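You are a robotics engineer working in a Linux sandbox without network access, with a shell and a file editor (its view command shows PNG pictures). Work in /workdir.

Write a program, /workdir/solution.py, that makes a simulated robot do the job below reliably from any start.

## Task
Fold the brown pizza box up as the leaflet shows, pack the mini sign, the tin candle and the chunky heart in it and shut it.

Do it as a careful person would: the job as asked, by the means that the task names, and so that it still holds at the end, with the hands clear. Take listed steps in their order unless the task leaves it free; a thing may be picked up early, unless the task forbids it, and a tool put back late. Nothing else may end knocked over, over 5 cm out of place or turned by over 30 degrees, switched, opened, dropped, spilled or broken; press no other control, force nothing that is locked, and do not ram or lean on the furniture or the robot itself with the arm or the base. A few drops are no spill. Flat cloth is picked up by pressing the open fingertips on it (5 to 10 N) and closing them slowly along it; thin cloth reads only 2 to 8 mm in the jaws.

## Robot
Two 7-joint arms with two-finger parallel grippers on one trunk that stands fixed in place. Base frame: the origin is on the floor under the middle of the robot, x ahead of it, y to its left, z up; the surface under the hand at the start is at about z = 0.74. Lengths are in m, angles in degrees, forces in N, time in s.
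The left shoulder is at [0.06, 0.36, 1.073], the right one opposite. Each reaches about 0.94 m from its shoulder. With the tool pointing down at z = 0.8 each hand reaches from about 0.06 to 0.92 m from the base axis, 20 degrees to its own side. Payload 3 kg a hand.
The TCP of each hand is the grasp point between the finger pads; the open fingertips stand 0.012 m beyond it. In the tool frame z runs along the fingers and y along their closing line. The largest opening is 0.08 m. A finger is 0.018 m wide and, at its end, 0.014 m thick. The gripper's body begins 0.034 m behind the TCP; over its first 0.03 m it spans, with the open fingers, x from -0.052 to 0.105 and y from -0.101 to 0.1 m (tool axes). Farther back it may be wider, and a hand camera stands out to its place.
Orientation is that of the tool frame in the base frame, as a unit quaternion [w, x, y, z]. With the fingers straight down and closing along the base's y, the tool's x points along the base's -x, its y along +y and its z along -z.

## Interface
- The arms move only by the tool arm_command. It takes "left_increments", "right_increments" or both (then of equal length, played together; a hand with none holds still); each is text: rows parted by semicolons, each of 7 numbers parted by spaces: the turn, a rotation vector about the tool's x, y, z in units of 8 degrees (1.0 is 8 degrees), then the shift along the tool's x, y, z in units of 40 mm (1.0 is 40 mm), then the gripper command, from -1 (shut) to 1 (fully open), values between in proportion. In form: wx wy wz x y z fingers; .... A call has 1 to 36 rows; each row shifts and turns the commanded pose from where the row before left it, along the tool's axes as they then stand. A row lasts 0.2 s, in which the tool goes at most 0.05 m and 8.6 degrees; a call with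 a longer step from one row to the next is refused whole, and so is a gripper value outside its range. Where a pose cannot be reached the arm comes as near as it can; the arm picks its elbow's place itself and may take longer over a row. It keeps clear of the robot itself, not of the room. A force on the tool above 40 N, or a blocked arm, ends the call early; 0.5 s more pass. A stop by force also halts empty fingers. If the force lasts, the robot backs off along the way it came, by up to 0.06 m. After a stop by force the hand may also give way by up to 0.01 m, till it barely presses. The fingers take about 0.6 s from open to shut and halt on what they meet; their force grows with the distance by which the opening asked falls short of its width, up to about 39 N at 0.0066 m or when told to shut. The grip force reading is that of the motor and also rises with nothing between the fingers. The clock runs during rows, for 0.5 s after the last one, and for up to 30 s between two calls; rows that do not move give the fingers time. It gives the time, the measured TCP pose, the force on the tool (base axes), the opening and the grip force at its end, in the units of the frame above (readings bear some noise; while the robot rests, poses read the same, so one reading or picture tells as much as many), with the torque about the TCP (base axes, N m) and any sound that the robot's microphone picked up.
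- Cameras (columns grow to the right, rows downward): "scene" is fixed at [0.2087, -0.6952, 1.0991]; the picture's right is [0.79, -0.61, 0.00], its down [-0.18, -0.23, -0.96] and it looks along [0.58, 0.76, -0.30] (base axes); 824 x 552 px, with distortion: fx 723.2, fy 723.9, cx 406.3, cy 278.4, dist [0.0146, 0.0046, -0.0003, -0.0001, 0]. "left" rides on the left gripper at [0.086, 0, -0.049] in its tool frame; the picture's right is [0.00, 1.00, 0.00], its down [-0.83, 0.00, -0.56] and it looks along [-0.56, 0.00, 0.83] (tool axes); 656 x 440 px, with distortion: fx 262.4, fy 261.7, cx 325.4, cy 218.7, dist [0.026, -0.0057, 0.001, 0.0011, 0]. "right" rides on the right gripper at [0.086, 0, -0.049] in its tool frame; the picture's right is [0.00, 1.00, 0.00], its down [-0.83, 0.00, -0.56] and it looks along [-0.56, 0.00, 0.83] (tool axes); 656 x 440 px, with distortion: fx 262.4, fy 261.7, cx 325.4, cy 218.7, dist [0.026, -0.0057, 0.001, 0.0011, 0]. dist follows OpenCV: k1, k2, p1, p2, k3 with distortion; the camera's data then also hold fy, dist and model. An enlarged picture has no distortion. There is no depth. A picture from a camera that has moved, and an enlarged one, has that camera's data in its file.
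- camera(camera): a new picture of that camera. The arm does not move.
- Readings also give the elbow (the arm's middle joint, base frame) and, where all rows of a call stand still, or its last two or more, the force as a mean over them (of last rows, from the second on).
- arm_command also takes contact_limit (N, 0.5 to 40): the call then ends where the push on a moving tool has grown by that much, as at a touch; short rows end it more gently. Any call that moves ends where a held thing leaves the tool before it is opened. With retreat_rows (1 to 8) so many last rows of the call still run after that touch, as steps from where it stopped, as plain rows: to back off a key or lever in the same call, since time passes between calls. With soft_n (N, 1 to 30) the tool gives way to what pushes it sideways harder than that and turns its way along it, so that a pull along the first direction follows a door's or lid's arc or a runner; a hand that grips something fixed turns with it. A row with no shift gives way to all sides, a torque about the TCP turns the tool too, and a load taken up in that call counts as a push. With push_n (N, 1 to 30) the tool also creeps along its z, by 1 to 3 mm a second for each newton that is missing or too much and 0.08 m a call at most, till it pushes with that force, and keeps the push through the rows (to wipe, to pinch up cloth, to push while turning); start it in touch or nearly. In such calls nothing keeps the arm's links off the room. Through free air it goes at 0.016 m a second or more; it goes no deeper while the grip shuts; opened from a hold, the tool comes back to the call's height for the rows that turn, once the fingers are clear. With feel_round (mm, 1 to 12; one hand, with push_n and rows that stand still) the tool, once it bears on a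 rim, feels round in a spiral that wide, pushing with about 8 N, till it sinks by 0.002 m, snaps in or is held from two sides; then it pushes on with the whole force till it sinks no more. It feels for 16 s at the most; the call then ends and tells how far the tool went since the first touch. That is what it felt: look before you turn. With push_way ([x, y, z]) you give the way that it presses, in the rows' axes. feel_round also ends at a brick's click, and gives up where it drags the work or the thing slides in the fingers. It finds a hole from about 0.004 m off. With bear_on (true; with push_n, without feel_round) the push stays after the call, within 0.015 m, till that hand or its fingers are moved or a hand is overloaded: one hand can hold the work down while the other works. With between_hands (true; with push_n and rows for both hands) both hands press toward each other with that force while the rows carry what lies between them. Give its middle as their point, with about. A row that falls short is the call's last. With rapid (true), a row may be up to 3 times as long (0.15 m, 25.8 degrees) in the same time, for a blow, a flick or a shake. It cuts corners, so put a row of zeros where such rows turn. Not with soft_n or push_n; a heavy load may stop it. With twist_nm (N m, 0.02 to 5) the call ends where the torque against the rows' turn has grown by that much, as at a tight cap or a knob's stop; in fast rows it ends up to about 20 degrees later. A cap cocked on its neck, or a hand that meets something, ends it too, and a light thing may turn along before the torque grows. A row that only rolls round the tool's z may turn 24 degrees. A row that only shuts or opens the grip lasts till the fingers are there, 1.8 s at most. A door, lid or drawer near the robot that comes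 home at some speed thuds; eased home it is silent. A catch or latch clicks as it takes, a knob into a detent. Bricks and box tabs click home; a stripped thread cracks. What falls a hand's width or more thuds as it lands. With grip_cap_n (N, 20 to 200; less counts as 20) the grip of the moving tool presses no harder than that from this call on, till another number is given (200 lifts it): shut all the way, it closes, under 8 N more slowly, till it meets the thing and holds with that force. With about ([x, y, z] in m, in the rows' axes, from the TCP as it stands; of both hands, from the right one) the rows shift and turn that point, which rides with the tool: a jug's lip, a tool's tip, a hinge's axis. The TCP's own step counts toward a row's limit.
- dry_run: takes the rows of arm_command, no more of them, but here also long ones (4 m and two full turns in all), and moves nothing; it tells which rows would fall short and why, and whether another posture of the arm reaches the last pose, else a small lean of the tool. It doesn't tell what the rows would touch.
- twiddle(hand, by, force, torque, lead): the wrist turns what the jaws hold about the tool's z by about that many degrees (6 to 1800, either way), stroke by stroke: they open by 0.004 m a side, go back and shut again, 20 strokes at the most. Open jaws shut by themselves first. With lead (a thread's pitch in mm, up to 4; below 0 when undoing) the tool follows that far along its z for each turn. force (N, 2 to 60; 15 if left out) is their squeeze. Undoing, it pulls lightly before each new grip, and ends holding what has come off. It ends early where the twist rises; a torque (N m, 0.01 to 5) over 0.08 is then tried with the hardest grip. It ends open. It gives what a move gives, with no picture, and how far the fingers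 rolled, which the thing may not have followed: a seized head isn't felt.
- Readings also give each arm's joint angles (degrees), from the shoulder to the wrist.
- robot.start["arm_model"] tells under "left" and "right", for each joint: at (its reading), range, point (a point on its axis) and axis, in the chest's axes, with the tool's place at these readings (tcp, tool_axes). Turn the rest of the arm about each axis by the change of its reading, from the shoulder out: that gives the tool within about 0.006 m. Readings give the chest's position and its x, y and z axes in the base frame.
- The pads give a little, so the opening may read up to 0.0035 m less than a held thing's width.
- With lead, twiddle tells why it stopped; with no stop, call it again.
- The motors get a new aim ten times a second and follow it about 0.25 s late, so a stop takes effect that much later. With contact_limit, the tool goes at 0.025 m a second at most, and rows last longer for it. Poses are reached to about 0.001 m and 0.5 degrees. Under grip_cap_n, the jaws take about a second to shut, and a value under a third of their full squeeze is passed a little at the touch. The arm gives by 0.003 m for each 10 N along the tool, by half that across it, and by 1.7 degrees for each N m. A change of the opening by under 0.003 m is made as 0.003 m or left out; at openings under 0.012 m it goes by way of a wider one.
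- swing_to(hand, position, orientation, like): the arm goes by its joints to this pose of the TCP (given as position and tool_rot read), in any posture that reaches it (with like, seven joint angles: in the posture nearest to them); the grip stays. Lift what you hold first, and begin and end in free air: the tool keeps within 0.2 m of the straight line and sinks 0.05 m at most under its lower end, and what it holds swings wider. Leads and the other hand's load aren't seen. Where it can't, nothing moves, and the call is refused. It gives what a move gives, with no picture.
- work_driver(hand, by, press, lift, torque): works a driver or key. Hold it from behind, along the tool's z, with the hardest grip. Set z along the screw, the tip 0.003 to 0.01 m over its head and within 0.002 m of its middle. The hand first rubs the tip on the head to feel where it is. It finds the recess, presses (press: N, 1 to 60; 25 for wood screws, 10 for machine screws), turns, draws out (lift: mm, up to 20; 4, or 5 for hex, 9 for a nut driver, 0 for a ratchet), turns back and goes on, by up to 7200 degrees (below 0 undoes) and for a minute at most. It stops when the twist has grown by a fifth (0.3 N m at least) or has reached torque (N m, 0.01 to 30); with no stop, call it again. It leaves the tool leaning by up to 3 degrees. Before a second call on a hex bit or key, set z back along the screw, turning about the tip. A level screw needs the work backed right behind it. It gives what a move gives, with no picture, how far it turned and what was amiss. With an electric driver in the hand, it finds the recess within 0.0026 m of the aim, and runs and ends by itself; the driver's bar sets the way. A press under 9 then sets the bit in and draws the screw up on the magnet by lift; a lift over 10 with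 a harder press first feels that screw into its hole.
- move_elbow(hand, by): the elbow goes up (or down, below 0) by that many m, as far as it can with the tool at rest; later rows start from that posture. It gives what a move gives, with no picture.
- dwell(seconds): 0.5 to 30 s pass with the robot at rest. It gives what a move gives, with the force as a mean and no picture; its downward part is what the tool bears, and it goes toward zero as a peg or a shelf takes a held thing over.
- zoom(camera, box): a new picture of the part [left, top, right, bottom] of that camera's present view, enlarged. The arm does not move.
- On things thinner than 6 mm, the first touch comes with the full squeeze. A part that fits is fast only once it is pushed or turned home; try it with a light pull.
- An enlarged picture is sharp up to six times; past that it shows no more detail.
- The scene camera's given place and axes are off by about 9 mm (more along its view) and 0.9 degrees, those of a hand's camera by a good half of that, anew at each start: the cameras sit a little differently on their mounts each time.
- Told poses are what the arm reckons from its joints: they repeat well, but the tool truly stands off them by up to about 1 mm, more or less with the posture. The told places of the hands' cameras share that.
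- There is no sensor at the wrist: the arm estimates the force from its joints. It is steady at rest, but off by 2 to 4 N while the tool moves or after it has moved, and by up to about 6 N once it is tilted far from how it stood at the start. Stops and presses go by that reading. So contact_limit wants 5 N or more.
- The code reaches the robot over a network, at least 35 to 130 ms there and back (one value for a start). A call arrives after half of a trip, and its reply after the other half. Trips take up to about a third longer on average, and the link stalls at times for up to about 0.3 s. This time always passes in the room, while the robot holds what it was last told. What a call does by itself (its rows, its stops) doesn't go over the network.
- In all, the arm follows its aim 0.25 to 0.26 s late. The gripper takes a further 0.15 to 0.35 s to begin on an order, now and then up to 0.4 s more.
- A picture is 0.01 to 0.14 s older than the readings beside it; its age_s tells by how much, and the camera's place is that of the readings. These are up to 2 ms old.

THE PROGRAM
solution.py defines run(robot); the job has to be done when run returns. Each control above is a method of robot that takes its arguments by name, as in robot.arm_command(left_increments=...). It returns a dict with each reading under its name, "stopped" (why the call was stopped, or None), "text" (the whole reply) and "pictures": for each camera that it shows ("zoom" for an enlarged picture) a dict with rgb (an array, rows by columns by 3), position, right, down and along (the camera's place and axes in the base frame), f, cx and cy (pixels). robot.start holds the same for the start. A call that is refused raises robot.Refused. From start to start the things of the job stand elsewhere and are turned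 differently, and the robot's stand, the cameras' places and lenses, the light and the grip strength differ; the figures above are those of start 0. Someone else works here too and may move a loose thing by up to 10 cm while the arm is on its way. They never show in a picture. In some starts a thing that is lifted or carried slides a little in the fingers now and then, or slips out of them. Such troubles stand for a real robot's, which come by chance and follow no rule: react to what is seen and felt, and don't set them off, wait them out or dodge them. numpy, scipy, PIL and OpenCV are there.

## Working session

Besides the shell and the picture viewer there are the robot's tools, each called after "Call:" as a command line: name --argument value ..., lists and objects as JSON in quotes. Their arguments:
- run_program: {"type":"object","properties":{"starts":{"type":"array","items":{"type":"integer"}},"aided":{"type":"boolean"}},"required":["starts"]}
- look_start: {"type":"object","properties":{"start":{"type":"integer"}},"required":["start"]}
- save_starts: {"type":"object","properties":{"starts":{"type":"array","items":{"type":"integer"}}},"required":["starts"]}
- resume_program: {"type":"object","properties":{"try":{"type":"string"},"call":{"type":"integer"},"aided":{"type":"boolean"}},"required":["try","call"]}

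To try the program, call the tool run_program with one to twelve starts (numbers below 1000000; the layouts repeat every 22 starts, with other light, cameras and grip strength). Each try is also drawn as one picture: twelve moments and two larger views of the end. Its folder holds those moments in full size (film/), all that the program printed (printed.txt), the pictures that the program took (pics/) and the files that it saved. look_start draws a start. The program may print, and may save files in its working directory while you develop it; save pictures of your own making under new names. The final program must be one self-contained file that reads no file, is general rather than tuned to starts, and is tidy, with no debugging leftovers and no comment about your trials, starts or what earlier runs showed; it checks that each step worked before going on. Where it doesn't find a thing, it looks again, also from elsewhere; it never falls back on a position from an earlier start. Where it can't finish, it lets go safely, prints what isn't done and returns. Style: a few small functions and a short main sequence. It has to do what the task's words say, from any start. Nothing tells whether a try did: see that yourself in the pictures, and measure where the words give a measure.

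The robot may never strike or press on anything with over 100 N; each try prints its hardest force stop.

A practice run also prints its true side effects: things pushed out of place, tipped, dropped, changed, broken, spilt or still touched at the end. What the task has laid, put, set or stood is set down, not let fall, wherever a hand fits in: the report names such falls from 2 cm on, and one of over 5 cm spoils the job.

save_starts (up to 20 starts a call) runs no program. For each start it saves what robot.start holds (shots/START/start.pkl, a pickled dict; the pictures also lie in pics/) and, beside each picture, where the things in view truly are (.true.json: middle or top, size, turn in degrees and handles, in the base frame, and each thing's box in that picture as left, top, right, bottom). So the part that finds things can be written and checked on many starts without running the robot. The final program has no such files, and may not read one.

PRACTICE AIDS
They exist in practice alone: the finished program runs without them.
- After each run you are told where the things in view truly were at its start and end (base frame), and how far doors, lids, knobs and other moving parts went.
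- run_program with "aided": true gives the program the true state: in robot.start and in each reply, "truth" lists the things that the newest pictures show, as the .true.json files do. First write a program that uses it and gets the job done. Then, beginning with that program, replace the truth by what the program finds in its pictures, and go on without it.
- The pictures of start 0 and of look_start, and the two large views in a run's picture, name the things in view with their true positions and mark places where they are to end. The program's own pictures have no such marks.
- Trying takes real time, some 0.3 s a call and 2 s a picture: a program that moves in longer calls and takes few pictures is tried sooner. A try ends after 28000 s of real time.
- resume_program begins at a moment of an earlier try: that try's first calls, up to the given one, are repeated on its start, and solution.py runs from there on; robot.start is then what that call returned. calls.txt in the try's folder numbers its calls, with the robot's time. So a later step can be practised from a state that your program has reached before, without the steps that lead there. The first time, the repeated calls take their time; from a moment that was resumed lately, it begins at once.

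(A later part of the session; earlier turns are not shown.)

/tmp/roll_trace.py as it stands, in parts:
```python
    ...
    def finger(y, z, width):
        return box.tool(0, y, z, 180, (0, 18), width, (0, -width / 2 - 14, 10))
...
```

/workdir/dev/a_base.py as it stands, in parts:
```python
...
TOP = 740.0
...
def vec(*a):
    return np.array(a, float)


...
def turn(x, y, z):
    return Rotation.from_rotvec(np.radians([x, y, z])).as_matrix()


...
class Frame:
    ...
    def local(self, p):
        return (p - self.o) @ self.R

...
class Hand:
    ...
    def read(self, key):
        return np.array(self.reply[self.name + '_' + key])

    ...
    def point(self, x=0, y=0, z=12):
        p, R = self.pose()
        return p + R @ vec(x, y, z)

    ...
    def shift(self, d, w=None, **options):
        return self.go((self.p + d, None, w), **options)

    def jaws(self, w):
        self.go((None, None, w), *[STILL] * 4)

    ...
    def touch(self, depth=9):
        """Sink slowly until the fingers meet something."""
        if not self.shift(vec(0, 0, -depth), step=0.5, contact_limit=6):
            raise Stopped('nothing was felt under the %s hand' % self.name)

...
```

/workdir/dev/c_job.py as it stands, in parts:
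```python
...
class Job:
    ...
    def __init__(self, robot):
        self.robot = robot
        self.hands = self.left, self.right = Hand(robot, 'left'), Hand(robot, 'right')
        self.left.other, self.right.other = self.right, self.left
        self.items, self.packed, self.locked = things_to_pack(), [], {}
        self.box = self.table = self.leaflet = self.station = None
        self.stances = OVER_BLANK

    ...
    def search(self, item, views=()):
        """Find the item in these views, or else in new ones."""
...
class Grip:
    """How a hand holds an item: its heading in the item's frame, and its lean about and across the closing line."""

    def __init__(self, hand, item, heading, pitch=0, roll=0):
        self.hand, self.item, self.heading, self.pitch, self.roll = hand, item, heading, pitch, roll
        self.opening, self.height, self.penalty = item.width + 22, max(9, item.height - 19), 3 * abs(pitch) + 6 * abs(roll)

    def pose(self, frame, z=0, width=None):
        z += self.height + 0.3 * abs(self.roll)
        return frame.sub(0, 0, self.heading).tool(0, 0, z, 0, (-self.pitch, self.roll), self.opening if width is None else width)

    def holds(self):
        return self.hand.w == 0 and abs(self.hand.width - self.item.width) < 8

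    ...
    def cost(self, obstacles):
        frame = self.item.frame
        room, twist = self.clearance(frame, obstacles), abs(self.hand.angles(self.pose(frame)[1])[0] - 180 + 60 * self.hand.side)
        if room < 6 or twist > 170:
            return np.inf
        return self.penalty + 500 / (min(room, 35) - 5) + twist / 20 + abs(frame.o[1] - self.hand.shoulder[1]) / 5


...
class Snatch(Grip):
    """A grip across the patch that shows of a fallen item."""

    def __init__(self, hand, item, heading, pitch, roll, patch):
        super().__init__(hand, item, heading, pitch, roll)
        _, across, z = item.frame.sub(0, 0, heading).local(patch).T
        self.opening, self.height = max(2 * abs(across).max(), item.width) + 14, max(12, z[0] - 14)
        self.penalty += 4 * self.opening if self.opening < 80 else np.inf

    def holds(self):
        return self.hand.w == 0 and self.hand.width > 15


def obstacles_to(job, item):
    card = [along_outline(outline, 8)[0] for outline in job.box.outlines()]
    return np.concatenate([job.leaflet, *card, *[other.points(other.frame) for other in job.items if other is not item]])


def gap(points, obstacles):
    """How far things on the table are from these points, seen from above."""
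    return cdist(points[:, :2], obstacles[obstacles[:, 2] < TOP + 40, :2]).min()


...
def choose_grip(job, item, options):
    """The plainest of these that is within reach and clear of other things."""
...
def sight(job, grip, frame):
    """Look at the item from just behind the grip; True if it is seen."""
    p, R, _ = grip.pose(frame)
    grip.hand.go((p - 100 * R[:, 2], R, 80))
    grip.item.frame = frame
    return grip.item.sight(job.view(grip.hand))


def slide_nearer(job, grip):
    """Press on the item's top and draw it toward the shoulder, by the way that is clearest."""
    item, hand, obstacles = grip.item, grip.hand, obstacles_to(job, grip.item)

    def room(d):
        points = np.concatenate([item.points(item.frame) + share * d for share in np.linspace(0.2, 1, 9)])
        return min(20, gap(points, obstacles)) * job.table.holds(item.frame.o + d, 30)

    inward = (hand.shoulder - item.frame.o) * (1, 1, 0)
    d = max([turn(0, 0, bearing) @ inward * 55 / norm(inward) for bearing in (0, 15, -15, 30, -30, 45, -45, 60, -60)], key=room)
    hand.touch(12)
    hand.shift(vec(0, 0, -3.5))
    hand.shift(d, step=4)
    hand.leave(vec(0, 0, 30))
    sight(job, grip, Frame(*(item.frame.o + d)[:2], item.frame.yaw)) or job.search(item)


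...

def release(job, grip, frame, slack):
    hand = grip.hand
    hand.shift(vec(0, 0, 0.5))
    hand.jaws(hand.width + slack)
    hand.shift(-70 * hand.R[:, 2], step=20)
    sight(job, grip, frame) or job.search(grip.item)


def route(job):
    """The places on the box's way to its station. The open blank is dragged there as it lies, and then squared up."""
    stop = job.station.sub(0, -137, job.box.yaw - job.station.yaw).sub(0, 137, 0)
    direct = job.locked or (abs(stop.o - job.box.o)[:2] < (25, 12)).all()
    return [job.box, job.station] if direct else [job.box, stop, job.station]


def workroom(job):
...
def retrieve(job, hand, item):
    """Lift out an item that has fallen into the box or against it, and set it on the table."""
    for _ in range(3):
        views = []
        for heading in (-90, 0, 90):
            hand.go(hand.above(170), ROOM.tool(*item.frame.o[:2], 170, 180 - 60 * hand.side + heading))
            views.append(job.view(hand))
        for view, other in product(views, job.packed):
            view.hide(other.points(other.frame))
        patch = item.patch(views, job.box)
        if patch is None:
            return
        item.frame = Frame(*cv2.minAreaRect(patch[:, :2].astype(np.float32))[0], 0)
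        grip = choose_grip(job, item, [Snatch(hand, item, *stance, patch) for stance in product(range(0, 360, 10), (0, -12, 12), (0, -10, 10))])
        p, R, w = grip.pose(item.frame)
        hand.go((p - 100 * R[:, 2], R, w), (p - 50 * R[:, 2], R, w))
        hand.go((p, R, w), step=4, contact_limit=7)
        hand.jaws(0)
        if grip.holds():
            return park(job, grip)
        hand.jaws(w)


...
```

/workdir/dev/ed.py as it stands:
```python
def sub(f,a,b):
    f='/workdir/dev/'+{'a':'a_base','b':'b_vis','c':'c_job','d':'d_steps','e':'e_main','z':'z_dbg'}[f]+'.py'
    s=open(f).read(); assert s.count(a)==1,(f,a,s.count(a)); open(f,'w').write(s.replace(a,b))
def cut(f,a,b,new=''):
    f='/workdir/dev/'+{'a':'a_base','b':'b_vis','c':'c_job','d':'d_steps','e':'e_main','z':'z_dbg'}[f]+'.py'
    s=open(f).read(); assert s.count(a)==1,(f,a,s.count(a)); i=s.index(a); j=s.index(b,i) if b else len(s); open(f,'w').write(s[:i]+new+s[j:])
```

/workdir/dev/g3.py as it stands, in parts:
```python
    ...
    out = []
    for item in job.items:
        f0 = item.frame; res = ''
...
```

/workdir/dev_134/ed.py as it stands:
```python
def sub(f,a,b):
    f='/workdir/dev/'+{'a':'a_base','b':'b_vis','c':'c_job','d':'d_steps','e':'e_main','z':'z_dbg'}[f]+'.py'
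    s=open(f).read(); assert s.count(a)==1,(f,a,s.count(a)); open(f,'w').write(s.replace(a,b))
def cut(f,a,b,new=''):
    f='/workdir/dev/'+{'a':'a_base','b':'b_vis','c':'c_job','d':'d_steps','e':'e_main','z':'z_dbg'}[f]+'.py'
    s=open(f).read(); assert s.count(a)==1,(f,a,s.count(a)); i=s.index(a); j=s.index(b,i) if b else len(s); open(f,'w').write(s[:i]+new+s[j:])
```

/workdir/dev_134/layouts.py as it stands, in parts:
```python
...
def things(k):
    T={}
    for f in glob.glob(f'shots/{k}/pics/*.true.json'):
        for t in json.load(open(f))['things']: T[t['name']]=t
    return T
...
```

```bash
cd /workdir; python3 - <<'E'
exec(open('/workdir/dev/ed.py').read())
cut('c', "    def __init__(self, hand, item, heading, pitch, roll, patch):", "    def holds(self):\n        return self.hand.w == 0 and self.hand.width > 15", '''    def __init__(self, hand, item, patch, heading, pitch, roll, opening):
        super().__init__(hand, item, heading, pitch, roll)
        _, across, z = abs(item.frame.sub(0, 0, heading).local(patch)).max(0)
        self.opening, self.height = opening, max(12, z - 14)
        self.penalty += 8 * across - 2 * opening if opening > 2 * across + 12 else np.inf

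''')
sub('c', """        grip = choose_grip(job, item, [Snatch(hand, item, *stance, patch) for stance in product(range(0, 360, 10), (0, -12, 12), (0, -10, 10))])
""", """        stances = product(range(0, 360, 10), (0, -12, 12), (0, -10, 10), (80, 72, 64, 54, 44))
        grip = choose_grip(job, item, [Snatch(hand, item, patch, *stance) for stance in stances])
""")
cut('c', "def slide_nearer(job, grip):", "    hand.touch(12)\n    hand.shift(vec(0, 0, -3.5))", '''def clearest(job, item, shifts):
    """The first of these shifts of the item that keeps it on the table and well off other things."""
    obstacles = obstacles_to(job, item)

    def room(d):
        points = np.concatenate([item.points(item.frame) + share * d for share in np.linspace(0.2, 1, 9)])
        return min(20, gap(points, obstacles)) * job.table.holds(item.frame.o + d, 30)

    return max(shifts, key=room)


def slide_nearer(job, grip):
    """Press on the item's top and draw it toward the shoulder."""
    item, hand = grip.item, grip.hand
    inward = (hand.shoulder - item.frame.o) * (1, 1, 0)
    d = clearest(job, item, [turn(0, 0, bearing) @ inward * 55 / norm(inward) for bearing in (0, 15, -15, 30, -30, 45, -45, 60, -60)])
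''')
cut('c', "def release(job, grip, frame, slack):", "def route(job):", '''def release(job, grip, frame, slack):
    """Let go of the item, and see where it is. One that was taken standing on its edge is laid flat with a finger."""
    hand, item, item.frame = grip.hand, grip.item, frame
    hand.shift(vec(0, 0, 0.5))
    if hand.width < item.height + 5:
        hand.jaws(80)
        hand.shift(vec(0, 0, TOP + 38 - hand.point()[2]))
        hand.shift(clearest(job, item, [s * hand.R[:, 1] * (60, 60, 0) for s in (1, -1)]), step=5)
    else:
        hand.jaws(hand.width + slack)
    hand.shift(-70 * hand.R[:, 2], step=20)
    sight(job, grip, frame) or job.search(item)


''')
sub('c', "    hand, item, item.frame = grip.hand, grip.item, frame\n", "    hand, item = grip.hand, grip.item\n    item.frame = frame\n")
E
(echo "DROPS = {'mini sign': [(0, 0), (65, -10)], 'tin candle': [(42, 25)], 'chunky heart': [(-65, 72), (-20, 45), (20, 10)]}"; cat /tmp/drop.txt) | sh dev/build res 141_start25 296; grep -n look runs/141_start25/log.txt | sed -n 13,15p | cut -c1-80;  grep -n look runs/141_start26/log.txt | sed -n 13,15p | cut -c1-80
```

```text
63:282/650s  look [546.8  96.9   1.2] err [-1.8  1.   0.4] bw=39() lid=17(16)
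65:296/685s  look [529.9 -32.9 -58.7] err [-2.2  0.7  0.7] 
74:328/744s  look [531.3 -33.9 -58.8] err [-0.7 -0.3  0.7] 
58:270/643s  look [602.1  90.4   0.4] err [ 0.6 -0.5  0.3] bw=37() lid=20(16)
60:284/677s  look [583.3   8.7 -59.7] err [ 0.6 -0.2  0.3] 
66:303/714s  look [583.3   8.9 -59.9] err [0.6 0.1 0.1] 
```

```bash
cd /workdir; (echo "DROPS = {'mini sign': [(0, 0), (65, -10)], 'tin candle': [(42, 25)], 'chunky heart': [(-65, 72), (-20, 45), (20, 10)]}"; cat /tmp/drop.txt) | sh dev/build res 141_start26 284
```

```text
(no output)
```

Call:
resume_program --try "141_start26" --call 284 --aided true

```text
start 26: the program ran to its end; ended at 1062 s after 224 calls; force stops 0; side effects: none; picture: runs/149_start26/film.png
truly, at the start (base frame, m): brown pizza box middle [0.723, -0.142, 0.741], turned -175.0 degrees; mini sign middle [0.576, -0.48, 0.751], turned -153.0 degrees; brown pizza box inside top [0.723, -0.144, 0.743], turned -175.0 degrees; tin candle middle [0.553, -0.352, 0.756], turned 82.0 degrees; chunky heart middle [0.829, 0.226, 0.75], turned -1.0 degrees; brown pizza box right lid wing middle [0.641, -0.379, 0.741], turned to 0.0 degrees (shut 90.0, open 0.0); brown pizza box right front ear middle [0.603, -0.034, 0.741], turned to -0.0 degrees (shut 90.0, open 0.0); brown pizza box right back ear middle [0.622, -0.266, 0.741], turned to 0.0 degrees (shut 90.0, open 0.0); brown pizza box right side middle [0.613, -0.151, 0.741], turned to 0.0 degrees (shut 90.0, open 0.0); brown pizza box inner wall middle [0.709, 0.027, 0.741], turned to 0.0 degrees (shut 90.0, open 0.0)
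truly, at the end (base frame, m): brown pizza box middle [0.583, 0.01, 0.741], turned 120.0 degrees; mini sign middle [0.585, 0.043, 0.754], turned -150.0 degrees; brown pizza box inside top [0.581, 0.009, 0.743], turned 120.0 degrees; tin candle middle [0.626, -0.015, 0.759], turned -174.0 degrees; chunky heart middle [0.606, 0.096, 0.789], turned -177.0 degrees; tea towel middle [0.658, -0.657, 0.757], its own corners [[0.785, -0.655, 0.742], [0.689, -0.647, 0.741], [0.535, -0.725, 0.741], [0.607, -0.615, 0.755]], 19% lying open
truly, parts that move: brown pizza box right lid wing turns from 90 (shut) to 0 (open) degrees: 0 at the start, 0 to 94.9 on the way, 49.7 at the end; brown pizza box right front ear turns from 90 (shut) to 0 (open) degrees: -0 at the start, -74.7 to 99.8 on the way, 89.6 at the end; brown pizza box right back ear turns from 90 (shut) to 0 (open) degrees: 0 at the start, -74.6 to 86.9 on the way, 86.4 at the end; brown pizza box right side turns from 90 (shut) to 0 (open) degrees: 0 at the start, -0.1 to 159.8 on the way, 89 at the end; brown pizza box inner wall turns from 90 (shut) to 0 (open) degrees: 0 at the start, 0 to 119.1 on the way, 96.2 at the end; brown pizza box back wall turns from 90 (shut) to 0 (open) degrees: -0 at the start, -0.9 to 40 on the way, 37.9 at the end; brown pizza box lid turns from 90 (shut) to 0 (open) degrees: 0 at the start, -1.3 to 25.6 on the way, 15.6 at the end; brown pizza box wall top turns from 90 (shut) to 0 (open) degrees: -0 at the start, -0 to 88.5 on the way, 82.8 at the end
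293/697s DROP mini sign 0 0
302/713s   patch (1085, array([ 0.1,  0.6, 25. ])) true [-0.8  1.3 14. ]
303/713s   grip mini sign right S h 210 0 0 room 9
310/734s   lowered -2.8 [ 682. -184.    0.] w 49.2
323/749s   searched mini sign [ 683.5 -184.    30. ] err [ 2.5 -1.   0. ]
348/790s DROP mini sign 65 -10
357/805s   patch (477, array([44.7, -9.3, 52. ])) true [43.6 -8.  28. ]
358/805s   grip mini sign right S h 210 0 0 room 7
365/825s   lowered 2.7 [ 666. -192.    0.] w 21.0
380/843s   searched mini sign [ 649.  -156.5   30. ] err [ 2.  -0.5  0. ]
394/871s   lowered 3.5 [585.5  42.5  30.2] w 49.4
411/900s DROP tin candle 42 25
420/918s   patch (507, array([43. , 23.8, 34. ])) true [42.4 24.8 19. ]
421/918s   grip tin candle right S h 270 0 0 room 14
428/938s   lowered -1.4 [ 674. -160.    0.] w 52.2
441/952s   searched tin candle [ 676.  -160.1    0. ] err [ 1.  -1.1  0. ]
455/979s   lowered -0.5 [626.  -15.1  15.2] w 52.6
473/1012s DROP chunky heart -65 72
482/1027s   patch (494, array([-59.9,  63.6,  49. ])) true [-63.6  64.2  49. ]
Not done the chunky heart was not found
```

```bash
cd /workdir; grep " look" runs/149_start26/log.txt | tail -1 | cut -c1-40; ls runs/149_start26/state_* | tail -2; (echo "DROPS = {'mini sign': [], 'tin candle': [], 'chunky heart': [(-20, 45), (-45, 55), (5, 10), (15, -25)]}"; sed 's/for item in job.items:/for item in job.items[2:]:/' /tmp/drop.txt) > /tmp/d2.txt; head -3 runs/149_start26/calls.txt; tail -2 runs/149_start26/calls.txt | cut -c1-100
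```

```text
463/987s  look [582.7   8.7 -59.7] err [
runs/149_start26/state_444.pkl
runs/149_start26/state_463.pkl
1 2.5 s arm_command
2 2.6 s camera
3 2.7 s camera
507 1061.4 s camera
508 1061.5 s camera
```

```bash
cd /workdir; sh dev/build res 149_start26 463 < /tmp/d2.txt
```

```text
(no output)
```

Call:
resume_program --try "149_start26" --call 463 --aided true

```text
start 26: the program ran to its end; ended at 1064 s after 45 calls; force stops 0; side effects: none; picture: runs/150_start26/film.png
truly, at the start (base frame, m): brown pizza box middle [0.723, -0.142, 0.741], turned -175.0 degrees; mini sign middle [0.576, -0.48, 0.751], turned -153.0 degrees; brown pizza box inside top [0.723, -0.144, 0.743], turned -175.0 degrees; tin candle middle [0.553, -0.352, 0.756], turned 82.0 degrees; chunky heart middle [0.829, 0.226, 0.75], turned -1.0 degrees; brown pizza box right lid wing middle [0.641, -0.379, 0.741], turned to 0.0 degrees (shut 90.0, open 0.0); brown pizza box right front ear middle [0.603, -0.034, 0.741], turned to -0.0 degrees (shut 90.0, open 0.0); brown pizza box right back ear middle [0.622, -0.266, 0.741], turned to 0.0 degrees (shut 90.0, open 0.0); brown pizza box right side middle [0.613, -0.151, 0.741], turned to 0.0 degrees (shut 90.0, open 0.0); brown pizza box inner wall middle [0.709, 0.027, 0.741], turned to 0.0 degrees (shut 90.0, open 0.0)
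truly, at the end (base frame, m): brown pizza box middle [0.583, 0.009, 0.741], turned 120.0 degrees; mini sign middle [0.585, 0.042, 0.754], turned -150.0 degrees; brown pizza box inside top [0.581, 0.008, 0.743], turned 120.0 degrees; tin candle middle [0.627, -0.017, 0.759], turned -174.0 degrees; chunky heart middle [0.613, 0.048, 0.775], turned -152.0 degrees; tea towel middle [0.658, -0.657, 0.757], its own corners [[0.785, -0.655, 0.742], [0.689, -0.647, 0.741], [0.535, -0.725, 0.741], [0.607, -0.615, 0.755]], 19% lying open
truly, parts that move: brown pizza box right lid wing turns from 90 (shut) to 0 (open) degrees: 0 at the start, 0 to 49.7 on the way, 49.7 at the end; brown pizza box right front ear turns from 90 (shut) to 0 (open) degrees: -0 at the start, -0 to 89.6 on the way, 89.6 at the end; brown pizza box right back ear turns from 90 (shut) to 0 (open) degrees: 0 at the start, 0 to 86.4 on the way, 86.4 at the end; brown pizza box right side turns from 90 (shut) to 0 (open) degrees: 0 at the start, 0 to 89 on the way, 89 at the end; brown pizza box inner wall turns from 90 (shut) to 0 (open) degrees: 0 at the start, 0 to 96.2 on the way, 96.2 at the end; brown pizza box left lid wing turns from 90 (shut) to 0 (open) degrees: 55.3 at the start, 55.2 to 55.3 on the way, 55.2 at the end; brown pizza box wall top turns from 90 (shut) to 0 (open) degrees: 82.8 at the start, 82.8 to 82.8 on the way, 82.8 at the end; brown pizza box left side turns from 90 (shut) to 0 (open) degrees: 89 at the start, 89 to 89 on the way, 89 at the end
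473/1015s DROP chunky heart -20 45
482/1029s   patch (525, array([-14. ,  45.5,  40. ])) true [-18.6  46.   35. ]
Not done the chunky heart was not found
```

```bash
cd /workdir; python3 - <<'E'
exec(open('/workdir/dev/ed.py').read())
cut('c', "    def __init__(self, hand, item, patch, heading, pitch, roll, opening):", "    def holds(self):\n        return self.hand.w == 0 and self.hand.width > 15", '''    def __init__(self, hand, item, patch, heading, opening, depth):
        super().__init__(hand, item, heading)
        _, across, z = abs(item.frame.sub(0, 0, heading).local(patch)).max(0)
        self.opening, self.height = opening, max(12, z - depth)
        self.penalty = 8 * across - 2 * opening - 10 * depth if opening > 2 * across + 10 else np.inf

''')
sub('c', "stances = product(range(0, 360, 10), (0, -12, 12), (0, -10, 10), (80, 72, 64, 54, 44))", "stances = product(range(0, 360, 10), (80, 72, 64, 54, 44), (14, 9, 4))")
E
sh dev/build res 149_start26 463 < /tmp/d2.txt
```

```text
(no output)
```

Call:
resume_program --try "149_start26" --call 463 --aided true

```text
start 26: the program ran to its end; ended at 1064 s after 45 calls; force stops 0; side effects: none; picture: runs/151_start26/film.png
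truly, at the start (base frame, m): brown pizza box middle [0.723, -0.142, 0.741], turned -175.0 degrees; mini sign middle [0.576, -0.48, 0.751], turned -153.0 degrees; brown pizza box inside top [0.723, -0.144, 0.743], turned -175.0 degrees; tin candle middle [0.553, -0.352, 0.756], turned 82.0 degrees; chunky heart middle [0.829, 0.226, 0.75], turned -1.0 degrees; brown pizza box right lid wing middle [0.641, -0.379, 0.741], turned to 0.0 degrees (shut 90.0, open 0.0); brown pizza box right front ear middle [0.603, -0.034, 0.741], turned to -0.0 degrees (shut 90.0, open 0.0); brown pizza box right back ear middle [0.622, -0.266, 0.741], turned to 0.0 degrees (shut 90.0, open 0.0); brown pizza box right side middle [0.613, -0.151, 0.741], turned to 0.0 degrees (shut 90.0, open 0.0); brown pizza box inner wall middle [0.709, 0.027, 0.741], turned to 0.0 degrees (shut 90.0, open 0.0)
truly, at the end (base frame, m): brown pizza box middle [0.583, 0.009, 0.741], turned 120.0 degrees; mini sign middle [0.585, 0.042, 0.754], turned -150.0 degrees; brown pizza box inside top [0.581, 0.008, 0.743], turned 120.0 degrees; tin candle middle [0.627, -0.017, 0.759], turned -174.0 degrees; chunky heart middle [0.614, 0.049, 0.775], turned -153.0 degrees; tea towel middle [0.658, -0.657, 0.757], its own corners [[0.785, -0.655, 0.742], [0.689, -0.647, 0.741], [0.535, -0.725, 0.741], [0.607, -0.615, 0.755]], 19% lying open
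truly, parts that move: brown pizza box right lid wing turns from 90 (shut) to 0 (open) degrees: 0 at the start, 0 to 49.7 on the way, 49.7 at the end; brown pizza box right front ear turns from 90 (shut) to 0 (open) degrees: -0 at the start, -0 to 89.6 on the way, 89.6 at the end; brown pizza box right back ear turns from 90 (shut) to 0 (open) degrees: 0 at the start, 0 to 86.4 on the way, 86.4 at the end; brown pizza box right side turns from 90 (shut) to 0 (open) degrees: 0 at the start, 0 to 89 on the way, 89 at the end; brown pizza box inner wall turns from 90 (shut) to 0 (open) degrees: 0 at the start, 0 to 96.2 on the way, 96.2 at the end; brown pizza box left lid wing turns from 90 (shut) to 0 (open) degrees: 55.2 at the start, 55.2 to 55.2 on the way, 55.2 at the end; brown pizza box wall top turns from 90 (shut) to 0 (open) degrees: 82.8 at the start, 82.8 to 82.8 on the way, 82.8 at the end; brown pizza box left side turns from 90 (shut) to 0 (open) degrees: 89 at the start, 89 to 89 on the way, 89 at the end
473/1015s DROP chunky heart -20 45
482/1030s   patch (529, array([-14.2,  47.3,  40. ])) true [-19.   47.4  35. ]
Not done the chunky heart was not found
```

```bash
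cd /workdir; python3 - <<'E'
exec(open('/workdir/dev/ed.py').read())
sub('c', '''about and across the closing line."""

''', '''about and across the closing line."""

    ROOM = 6

''')
sub('c', """        if room < 6 or twist > 170:
            return np.inf
        return self.penalty + 500 / (min(room, 35) - 5) + twist""", """        if room < self.MARGIN or twist > 170:
            return np.inf
        return self.penalty + 500 / (min(room, 35) - self.MARGIN + 1) + twist""")
sub('c', "    ROOM = 6\n", "    MARGIN = 6\n")
sub('c', '''that shows of a fallen item."""

''', '''that shows of a fallen item."""

    MARGIN = 1

''')
E
sh dev/build res 149_start26 463 < /tmp/d2.txt
```

```text
(no output)
```

Call:
resume_program --try "149_start26" --call 463 --aided true

```text
start 26: the program ran to its end; ended at 1132 s after 86 calls; force stops 0; side effects: order heart was dropped, not set down; chunky heart was let fall 5 cm into its place; picture: runs/152_start26/film.png
truly, at the start (base frame, m): brown pizza box middle [0.723, -0.142, 0.741], turned -175.0 degrees; mini sign middle [0.576, -0.48, 0.751], turned -153.0 degrees; brown pizza box inside top [0.723, -0.144, 0.743], turned -175.0 degrees; tin candle middle [0.553, -0.352, 0.756], turned 82.0 degrees; chunky heart middle [0.829, 0.226, 0.75], turned -1.0 degrees; brown pizza box right lid wing middle [0.641, -0.379, 0.741], turned to 0.0 degrees (shut 90.0, open 0.0); brown pizza box right front ear middle [0.603, -0.034, 0.741], turned to -0.0 degrees (shut 90.0, open 0.0); brown pizza box right back ear middle [0.622, -0.266, 0.741], turned to 0.0 degrees (shut 90.0, open 0.0); brown pizza box right side middle [0.613, -0.151, 0.741], turned to 0.0 degrees (shut 90.0, open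 0.0); brown pizza box inner wall middle [0.709, 0.027, 0.741], turned to 0.0 degrees (shut 90.0, open 0.0)
truly, at the end (base frame, m): brown pizza box middle [0.583, 0.009, 0.741], turned 120.0 degrees; mini sign middle [0.585, 0.042, 0.754], turned -150.0 degrees; brown pizza box inside top [0.581, 0.008, 0.743], turned 120.0 degrees; tin candle middle [0.627, -0.017, 0.759], turned -174.0 degrees; chunky heart middle [0.585, 0.096, 0.76], turned 30.0 degrees; tea towel middle [0.658, -0.657, 0.757], its own corners [[0.785, -0.655, 0.742], [0.689, -0.647, 0.741], [0.535, -0.725, 0.741], [0.607, -0.615, 0.755]], 19% lying open
truly, parts that move: brown pizza box right lid wing turns from 90 (shut) to 0 (open) degrees: 0 at the start, 0 to 49.7 on the way, 49.7 at the end; brown pizza box right front ear turns from 90 (shut) to 0 (open) degrees: -0 at the start, -0 to 89.6 on the way, 89.6 at the end; brown pizza box right back ear turns from 90 (shut) to 0 (open) degrees: 0 at the start, 0 to 86.4 on the way, 86.4 at the end; brown pizza box right side turns from 90 (shut) to 0 (open) degrees: 0 at the start, 0 to 89 on the way, 89 at the end; brown pizza box inner wall turns from 90 (shut) to 0 (open) degrees: 0 at the start, 0 to 96.2 on the way, 96.2 at the end; brown pizza box left lid wing turns from 90 (shut) to 0 (open) degrees: 55.2 at the start, 55.2 to 55.2 on the way, 55.2 at the end; brown pizza box wall top turns from 90 (shut) to 0 (open) degrees: 82.8 at the start, 82.8 to 82.8 on the way, 82.8 at the end; brown pizza box left side turns from 90 (shut) to 0 (open) degrees: 89 at the start, 89 to 89 on the way, 89 at the end
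472/1012s    stopped in row 26 (left hand): the held thing left the tool;
472/1012s   STOP stopped in row 26 (left hand): the held thing left the tool; the commanded pose is now the measured one 
479/1024s   patch (304, array([-178.8,   93.9,   19. ])) true [-182.4   90.8   17. ]
480/1024s   grip chunky heart left S h 150 0 0 room 16
487/1042s   lowered 1.2 [562. 216.   0.] w 19.6
502/1060s   searched chunky heart [568.4 236.7 283.5] err [  0.4   0.7 179.5]
514/1084s DROP chunky heart -45 55
523/1098s   patch (202, array([-73.1,  41.1,  31. ])) true [-74.5  45.6  20. ]
Not done the chunky heart was not found
```

```bash
cd /workdir; sed -i 's/\[(-20, 45), (-45, 55), (5, 10), (15, -25)\]/[(-20, 45), (15, -25), (5, 10), (5, 55)]/' /tmp/d2.txt; sh dev/build res 149_start26 463 < /tmp/d2.txt
```

```text
(no output)
```

Call:
resume_program --try "149_start26" --call 463 --aided true

```text
start 26: the program ran to its end; ended at 1336 s after 189 calls; force stops 0; side effects: none; picture: runs/153_start26/film.png
truly, at the start (base frame, m): brown pizza box middle [0.723, -0.142, 0.741], turned -175.0 degrees; mini sign middle [0.576, -0.48, 0.751], turned -153.0 degrees; brown pizza box inside top [0.723, -0.144, 0.743], turned -175.0 degrees; tin candle middle [0.553, -0.352, 0.756], turned 82.0 degrees; chunky heart middle [0.829, 0.226, 0.75], turned -1.0 degrees; brown pizza box right lid wing middle [0.641, -0.379, 0.741], turned to 0.0 degrees (shut 90.0, open 0.0); brown pizza box right front ear middle [0.603, -0.034, 0.741], turned to -0.0 degrees (shut 90.0, open 0.0); brown pizza box right back ear middle [0.622, -0.266, 0.741], turned to 0.0 degrees (shut 90.0, open 0.0); brown pizza box right side middle [0.613, -0.151, 0.741], turned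 to 0.0 degrees (shut 90.0, open 0.0); brown pizza box inner wall middle [0.709, 0.027, 0.741], turned to 0.0 degrees (shut 90.0, open 0.0)
truly, at the end (base frame, m): brown pizza box middle [0.582, 0.009, 0.741], turned 120.0 degrees; mini sign middle [0.586, 0.033, 0.754], turned -164.0 degrees; brown pizza box inside top [0.581, 0.008, 0.743], turned 120.0 degrees; tin candle middle [0.628, -0.016, 0.759], turned -174.0 degrees; chunky heart middle [0.756, 0.192, 0.757], turned 120.0 degrees; brown pizza box wall top middle [0.659, 0.054, 0.79], turned to 82.6 degrees (shut 90.0, open 0.0); brown pizza box front wall middle [0.662, 0.055, 0.766], turned to 89.4 degrees (shut 90.0, open 0.0); brown pizza box inner wall middle [0.656, 0.052, 0.767], turned to 96.5 degrees (shut 90.0, open 0.0); brown pizza box right side middle [0.539, 0.084, 0.766], turned to 89.0 degrees (shut 90.0, open 0.0); brown pizza box left side middle [0.626, -0.066, 0.766], turned to 89.0 degrees (shut 90.0, open 0.0); brown pizza box left lid wing middle [0.482, -0.156, 0.852], turned to 55.2 degrees (shut 90.0, open 0.0); brown pizza box right back ear middle [0.475, 0.016, 0.766], turned to 86.4 degrees (shut 90.0, open 0.0); brown pizza box left back ear middle [0.535, -0.088, 0.766], turned to 86.4 degrees (shut 90.0, open 0.0); tea towel middle [0.658, -0.657, 0.757], its own corners [[0.785, -0.655, 0.742], [0.689, -0.647, 0.741], [0.535, -0.725, 0.741], [0.607, -0.615, 0.755]], 19% lying open; brown pizza box back wall middle [0.487, -0.046, 0.756], turned to 38.0 degrees (shut 90.0, open 0.0); brown pizza box lid flap middle [0.394, -0.1, 0.923], turned to 83.7 degrees (shut 90.0, open 0.0)
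truly, parts that move: brown pizza box right lid wing turns from 90 (shut) to 0 (open) degrees: 0 at the start, 0 to 49.7 on the way, 49.7 at the end; brown pizza box right front ear turns from 90 (shut) to 0 (open) degrees: -0 at the start, -0 to 89.6 on the way, 89.6 at the end; brown pizza box right back ear turns from 90 (shut) to 0 (open) degrees: 0 at the start, 0 to 86.4 on the way, 86.4 at the end; brown pizza box right side turns from 90 (shut) to 0 (open) degrees: 0 at the start, 0 to 89 on the way, 89 at the end; brown pizza box inner wall turns from 90 (shut) to 0 (open) degrees: 0 at the start, 0 to 96.5 on the way, 96.5 at the end; brown pizza box left lid wing turns from 90 (shut) to 0 (open) degrees: 55.2 at the start, 55.2 to 55.2 on the way, 55.2 at the end; brown pizza box wall top turns from 90 (shut) to 0 (open) degrees: 82.8 at the start, 82.6 to 82.8 on the way, 82.6 at the end; brown pizza box left side turns from 90 (shut) to 0 (open) degrees: 89 at the start, 89 to 89 on the way, 89 at the end
473/1015s DROP chunky heart -20 45
482/1030s   patch (525, array([-14.3,  46.1,  40. ])) true [-18.6  46.   35. ]
483/1030s   grip chunky heart left S h 60 0 0 room 4
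491/1061s   lowered -24.2 [586. 224.   0.] w 48.4
504/1076s   searched chunky heart [583.3 231.  207. ] err [0.3 0.  2. ]
518/1104s DROP chunky heart 15 -25
527/1118s   patch (534, array([ 11.2, -22.4,  28. ])) true [ 17.4 -22.2  24. ]
528/1118s   grip chunky heart left S h 180 0 0 room 2
535/1140s   lowered -7.9 [538. 216. -20.] w 19.4
550/1158s   searched chunky heart [548.8 236.   25.5] err [-0.2  1.  -0.5]
562/1180s    stopped in row 14 (left hand): the held thing left the tool;
562/1180s   STOP stopped in row 14 (left hand): the held thing left the tool; the commanded pose is now the measured one 
571/1192s   searched chunky heart [616.5 197.2 343.5] err [ 1.5  0.2 -0.5]
583/1216s DROP chunky heart 5 55
592/1230s   patch (193, array([17., 71., 37.])) true [14.9 72.9 20. ]
593/1230s   grip chunky heart left S h 30 0 0 room 4
600/1253s   lowered 0.6 [754. 192.   0.] w 27.6
613/1269s   searched chunky heart [768.5 189.  112.5] err [12.5 -3.  -7.5]
Not done the chunky heart could not be gripped
```

```bash
cd /workdir; ls dev; wc -l dev/[a-e]_*.py; cat dev/build; cat dev/a_base.py
```

```text
a_base.py
b_vis.py
build
c1.py
c2.py
c3.py
c4.py
c5.py
c6.py
c7.py
c8.py
c_job.py
cl.py
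d_steps.py
dbg.py
e_main.py
ed.py
el.py
g2.py
g3.py
g4.py
gaps.py
hf.py
js.sh
kin.py
layouts.py
lib0.py
lib1.py
lib2.py
looks.txt
m1.jpg
m1.png
m2.jpg
mean.npy
mk
mock.py
mont.py
o1.py
off.py
off2.py
opt.py
ortho.py
res.npy
s2.py
s3.py
scan.py
sm.py
steps.py
steps_080.py
sv.py
sw.py
t1.py
t10.py
t2.py
t3.py
t4.py
t5.py
t6.py
t7.py
t8.py
t9.py
tk.txt
top.py
tr.py
vis.py
world.py
z_dbg.py
  291 dev/a_base.py
  293 dev/b_vis.py
  422 dev/c_job.py
  332 dev/d_steps.py
  114 dev/e_main.py
 1452 total
#!/bin/sh
# build            -> final solution;  build dbg -> with logging;  build res TRY CALL <<code -> resume helper
cd /workdir/dev
cat a_base.py b_vis.py c_job.py d_steps.py e_main.py > ../solution.py
[ -n "$1" ] && cat z_dbg.py >> ../solution.py
if [ "$1" = res ]; then
python3 - "$2" "$3" >> ../solution.py <<'P'
import sys,base64
print("STATE = pickle.loads(__import__('base64').b64decode(%r))" % base64.b64encode(open('/workdir/runs/%s/state_%s.pkl'%(sys.argv[1],sys.argv[2]),'rb').read()))
print("def run(robot):\n    job = restore(robot, STATE); D['n'] = %s; D['echo'] = 1\n    try: go(job)\n    except (Unfinished, Stopped) as e: print('Not done', e)" % sys.argv[2])
P
cat >> ../solution.py
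fi
[ "$1" = add ] && cat >> ../solution.py
python3 -c "exec(open('/workdir/solution.py').read())"
"""Fold the pizza box, pack the sign, the candle and the heart in it, and shut it.

Lengths are in mm and angles in degrees. The box's frame lies on the table under the middle of its
base, with x toward the far side wall and y toward the front wall.
"""
import re
from collections import defaultdict
from contextlib import suppress
from itertools import product

import cv2
import numpy as np
from numpy.linalg import norm
from scipy import ndimage
from scipy.optimize import least_squares
from scipy.spatial.distance import cdist
from scipy.spatial.transform import Rotation

TOP = 740.0
STILL = (None, None, None)


class Stopped(Exception):
    """A move did not go as planned; the step may be tried again."""


class Unfinished(Exception):
    """The job cannot be carried on."""


# ------------------------------------------------------------------ geometry

def vec(*a):
    return np.array(a, float)


def sin(a):
    return np.sin(np.radians(a))


def cos(a):
    return np.cos(np.radians(a))


def turn(x, y, z):
    return Rotation.from_rotvec(np.radians([x, y, z])).as_matrix()


def attitude(heading, lean_x=0, lean_y=0):
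    """The tool pointing down, its camera toward `heading`, its wrist leaning toward +x and +y."""
    return turn(-lean_y, lean_x, 0) @ turn(0, 0, heading) @ turn(180, 0, 0)


class Frame:
    """A level frame on the table."""

    def __init__(self, x, y, yaw):
        self.o, self.yaw, self.R = vec(x, y, TOP), yaw, turn(0, 0, yaw)

    def at(self, x, y, z=0):
        return self.o + self.R @ vec(x, y, z)

    def local(self, p):
        return (p - self.o) @ self.R

    def sub(self, x, y, yaw):
        return Frame(*self.at(x, y)[:2], self.yaw + yaw)

    def toward(self, other, share):
        return Frame(*(self.o + share * (other.o - self.o))[:2], self.yaw + share * (other.yaw - self.yaw))

    def tool(self, x, y, z, heading, lean=(0, 0), width=80, point=(0, 0, 12)):
        """The hand's pose (position, attitude, opening) that puts `point` of the tool at x, y, z."""
        R = self.R @ attitude(heading, *lean)
        return self.at(x, y, z) - R @ vec(*point), R, width


ROOM = Frame(0, 0, 0)


def rect(x0, x1, y0, y1):
    return [(x0, y0), (x1, y0), (x1, y1), (x0, y1)]


def mirrored(*half):
    return [*half, *[(-x, y) for x, y in half[::-1]]]


def side_panels(name, s):
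    def flip(*outline):
        return [(x * s, y) for x, y in outline]
    side = name + ' side'
    return {side: ('base', (86.6 * s, 0), (s, 0), flip(*rect(86.6, 134.6, -88.2, 88.2))),
            name + ' front ear': (side, (0, 88.2), (0, 1), flip((90, 88.2), (133, 88.2), (133, 127.5), (122.5, 147), (90, 147))),
            name + ' back ear': (side, (0, -88.2), (0, -1), flip((90, -88.2), (133, -88.2), (133, -123), (122.5, -143), (90, -143))),
            name + ' wing': ('lid', (82 * s, 0), (s, 0), flip((82, -305), (122.3, -290), (122.3, -192), (112.5, -173), (99, -157), (82, -145)))}


# The blank's panels: the parent, a point of the crease, the way outward from it, and the outline when flat.
PANELS = {'base': (None, None, None, rect(-86.6, 86.6, -91.5, 91.5)),
          'front wall': ('base', (0, 91.5), (0, 1), rect(-85, 85, 91.5, 139.7)),
          'wall top': ('front wall', (0, 139.7), (0, 1), rect(-83.5, 83.5, 139.7, 146.4)),
          'inner wall': ('wall top', (0, 146.4), (0, 1), mirrored((83.5, 146.4), (81.5, 191.5), (65, 191.5), (63, 194.5), (33, 194.5), (31, 191.5))),
          'back wall': ('base', (0, -91.5), (0, -1), rect(-85, 85, -139.7, -91.5)),
          'lid': ('back wall', (0, -139.7), (0, -1), rect(-82, 82, -312.5, -139.7)),
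          'flap': ('lid', (0, -312.5), (0, -1), mirrored((76, -312.5), (65.5, -351.7))),
          **side_panels('far', 1), **side_panels('near', -1)}


def folded(name, angles):
    """The turn and shift that take a panel from the flat blank to its place at these crease angles."""
    parent, point, out, _ = PANELS[name]
    if parent is None:
        return np.eye(3), np.zeros(3)
    R, o = turn(*(angles.get(name, 0) * vec(out[1], -out[0], 0))), vec(*point, 1.5)
    Rp, tp = folded(parent, angles)
    return Rp @ R, Rp @ (o - R @ o) + tp


def carried(name, angles, x, y):
    """Where a point of a panel's outer face comes to be."""
    R, t = folded(name, angles)
    return R @ vec(x, y, 0) + t


class Box(Frame):
    """Where the box is, and how far its creases are bent."""

    def __init__(self, x, y, yaw, angles=()):
        super().__init__(x, y, yaw)
        self.angles = dict(angles)

    def moved(self, frame):
        return Box(*frame.o[:2], frame.yaw, self.angles)

    def bent(self, angles):
        return Box(*self.o[:2], self.yaw, {**self.angles, **angles})

    def panel(self, name, points):
        R, t = folded(name, self.angles)
        return (points @ R.T + t) @ self.R.T + self.o

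    def outlines(self):
        return [self.panel(name, np.c_[outline, np.zeros(len(outline))]) for name, (*_, outline) in PANELS.items()]

    def faces(self):
        """Each panel's outline as it is seen from above: on its inner face when flat, on its outer face when upright."""
        for name, (*_, outline) in PANELS.items():
            yield name, np.c_[outline, np.full(len(outline), np.clip(4 * folded(name, self.angles)[0][2, 2], 0, 3))]


def along_outline(outline, step):
    """Points all round a polygon, and the side that each lies on."""
    sides = np.roll(outline, -1, 0) - outline
    counts = np.maximum(norm(sides, axis=1) // step, 1).astype(int)
    points = [corner + side * (np.arange(n)[:, None] + 0.5) / n for corner, side, n in zip(outline, sides, counts)]
    return np.concatenate(points), np.repeat(sides, counts, 0)


# ------------------------------------------------------------------ moving

class Hand:
    """One arm. It keeps track of the commanded pose (p, R, w), which the rows are relative to."""

    def __init__(self, robot, name):
        self.robot, self.name, self.side = robot, name, 1 if name == 'left' else -1
        self.shoulder, self.mount = vec(60, 360 * self.side, 1073), np.zeros(7)
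        self.reply, self.way_out, self.other, self.clicks = robot.start, np.zeros(3), None, 0
        self.w = self.width
        self.sync()

    def read(self, key):
        return np.array(self.reply[self.name + '_' + key])

    @property
    def width(self):
        return float(self.read('width')) * 1000

    def pose(self):
        return self.read('position') * 1000, Rotation.from_quat(self.read('tool_rot')[[1, 2, 3, 0]]).as_matrix()

    def point(self, x=0, y=0, z=12):
        p, R = self.pose()
        return p + R @ vec(x, y, z)

    def sync(self):
        (self.p, self.R), self.crept = self.pose(), False

    def angles(self, R):
        """The heading, as the wrist's range has it, and the lean of an attitude."""
        up = -R[:, 2]
        lean = np.degrees(up[:2] / np.sinc(np.arccos(np.clip(up[2], -1, 1)) / np.pi))
        x = turn(lean[1], -lean[0], 0) @ R[:, 0]
        low = -70 * self.side
        return vec((np.degrees(np.arctan2(x[1], x[0])) - low) % 360 + low, *lean)

    def path(self, way, step=40, swing=7.5):
        """One pose for each row on the way through the given ones, in which None keeps a part as it is."""
        poses = [(self.p, self.R, self.w)]
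        for goal in way:
            p, R, w = (old if new is None else new for old, new in zip(poses[-1], goal))
            p0, a0, a = poses[-1][0], self.angles(poses[-1][1]), self.angles(R)
            n = max(1, int(np.ceil(max(norm(p - p0) / step, norm(a - a0) / swing) - 1e-6)))
            poses += [(p0 + t * (p - p0), attitude(*(a0 + t * (a - a0))), w) for t in np.arange(1, n + 1) / n]
        return poses[1:]

    def rows(self, poses):
        rows = []
        for p, R, w in poses:
            spin = np.degrees(Rotation.from_matrix(self.R.T @ R).as_rotvec())
            rows.append(' '.join('%.5f' % v for v in (*spin / 8, *(p - self.p) @ self.R / 40, np.clip(w / 40 - 1, -1, 1))))
            self.p, self.R, self.w = p, R, w
        return ';'.join(rows)

    def go(self, *way, step=40, swing=7.5, push=None, **options):
        if push is not None:
            options.update(push_n=float(norm(push)), push_way=list(push @ self.R / norm(push)))
        return play({self: self.path(way, step, swing)}, **options)

    def can(self, *way):
        """Whether the arm could go through these poses."""
        state = self.p, self.R, self.w
        rows = self.rows(self.path(way, 150, 30))
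        self.p, self.R, self.w = state
        try:
            return self.name + ' hand would fall short' not in self.robot.dry_run(**{self.name + '_increments': rows})
        except self.robot.Refused:
            return False

    def swing(self, p, R, joints):
        """Go to a pose by the joints, in the posture that is nearest to these angles."""
        with suppress(self.robot.Refused):
            quaternion = np.roll(Rotation.from_matrix(R).as_quat(), 1)
            self.reply = self.other.reply = self.robot.swing_to(hand=self.name, position=list(p / 1000), orientation=list(quaternion), like=list(joints))
            self.sync()

    def shift(self, d, w=None, **options):
        return self.go((self.p + d, None, w), **options)

    def jaws(self, w):
        self.go((None, None, w), *[STILL] * 4)

    def press(self, force, **options):
        self.go(*[STILL] * 4, push=vec(0, 0, -force), **options)

    def touch(self, depth=9):
        """Sink slowly until the fingers meet something."""
        if not self.shift(vec(0, 0, -depth), step=0.5, contact_limit=6):
            raise Stopped('nothing was felt under the %s hand' % self.name)

    def above(self, height):
        """The pose at least this high over the present one, and nearer the shoulder if the arm is stretched."""
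        out = (self.p - self.shoulder)[:2]
        return vec(*self.shoulder[:2] + out * min(1, 740 / norm(out)), max(self.p[2], TOP + height)), None, None

    def enter(self, pose, height=70, aside=60):
        """Come to the pose from above and from the hand's own side."""
        p, R, w = pose
        z = max(p[2] + 15, TOP + height)
        self.go((vec(*self.p[:2], max(self.p[2], z)), None, None), (vec(p[0], p[1] + aside * self.side, z), R, w), (vec(*p[:2], z), R, w), pose)

    def leave(self, d, w=None):
        """Go clear of what the hand bears on."""
        self.go((self.p + d, None, w), STILL, step=25)
        self.sync()


def play(paths, **options):
    """Send hands along their paths, together. True if a touch that was asked for ended the move."""
    count, first = max(map(len, paths.values())), next(iter(paths))
    for i in range(0, count, 36):
        rows = {hand.name + '_increments': hand.rows((path + path[-1:] * count)[i:min(i + 36, count)]) for hand, path in paths.items()}
        first.reply = first.other.reply = reply = first.robot.arm_command(**rows, **options)
        first.clicks += sum(line.count('click') for line in reply['text'].splitlines() if 'heard' in line)
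        trouble = reply['stopped']
        for hand in paths:
            hand.crept = hand.crept or 'push_n' in options
            if not hand.crept and norm(hand.pose()[0] - hand.p) > 6 + norm(hand.read('wrist_force')):
                trouble = trouble or 'the %s hand fell short' % hand.name
        if trouble:
            for hand in (first, first.other):
                if hand in paths or not hand.crept:
                    hand.sync()
            # Card that only leaned on open fingers counts as held, too; that it has left them does no harm.
            if any('(%s hand): the held thing' % hand.name in trouble and hand.w > 0 for hand in (first, first.other)):
                row = i + int(re.search(r'row (\d+)', trouble)[1])
                return play({hand: hand.path(path[min(row, len(path)) - 1:]) for hand, path in paths.items()}, **options)
            if reply['stopped'] and 'contact_limit' in options:
                return True
            raise Stopped(trouble)
    return False
```

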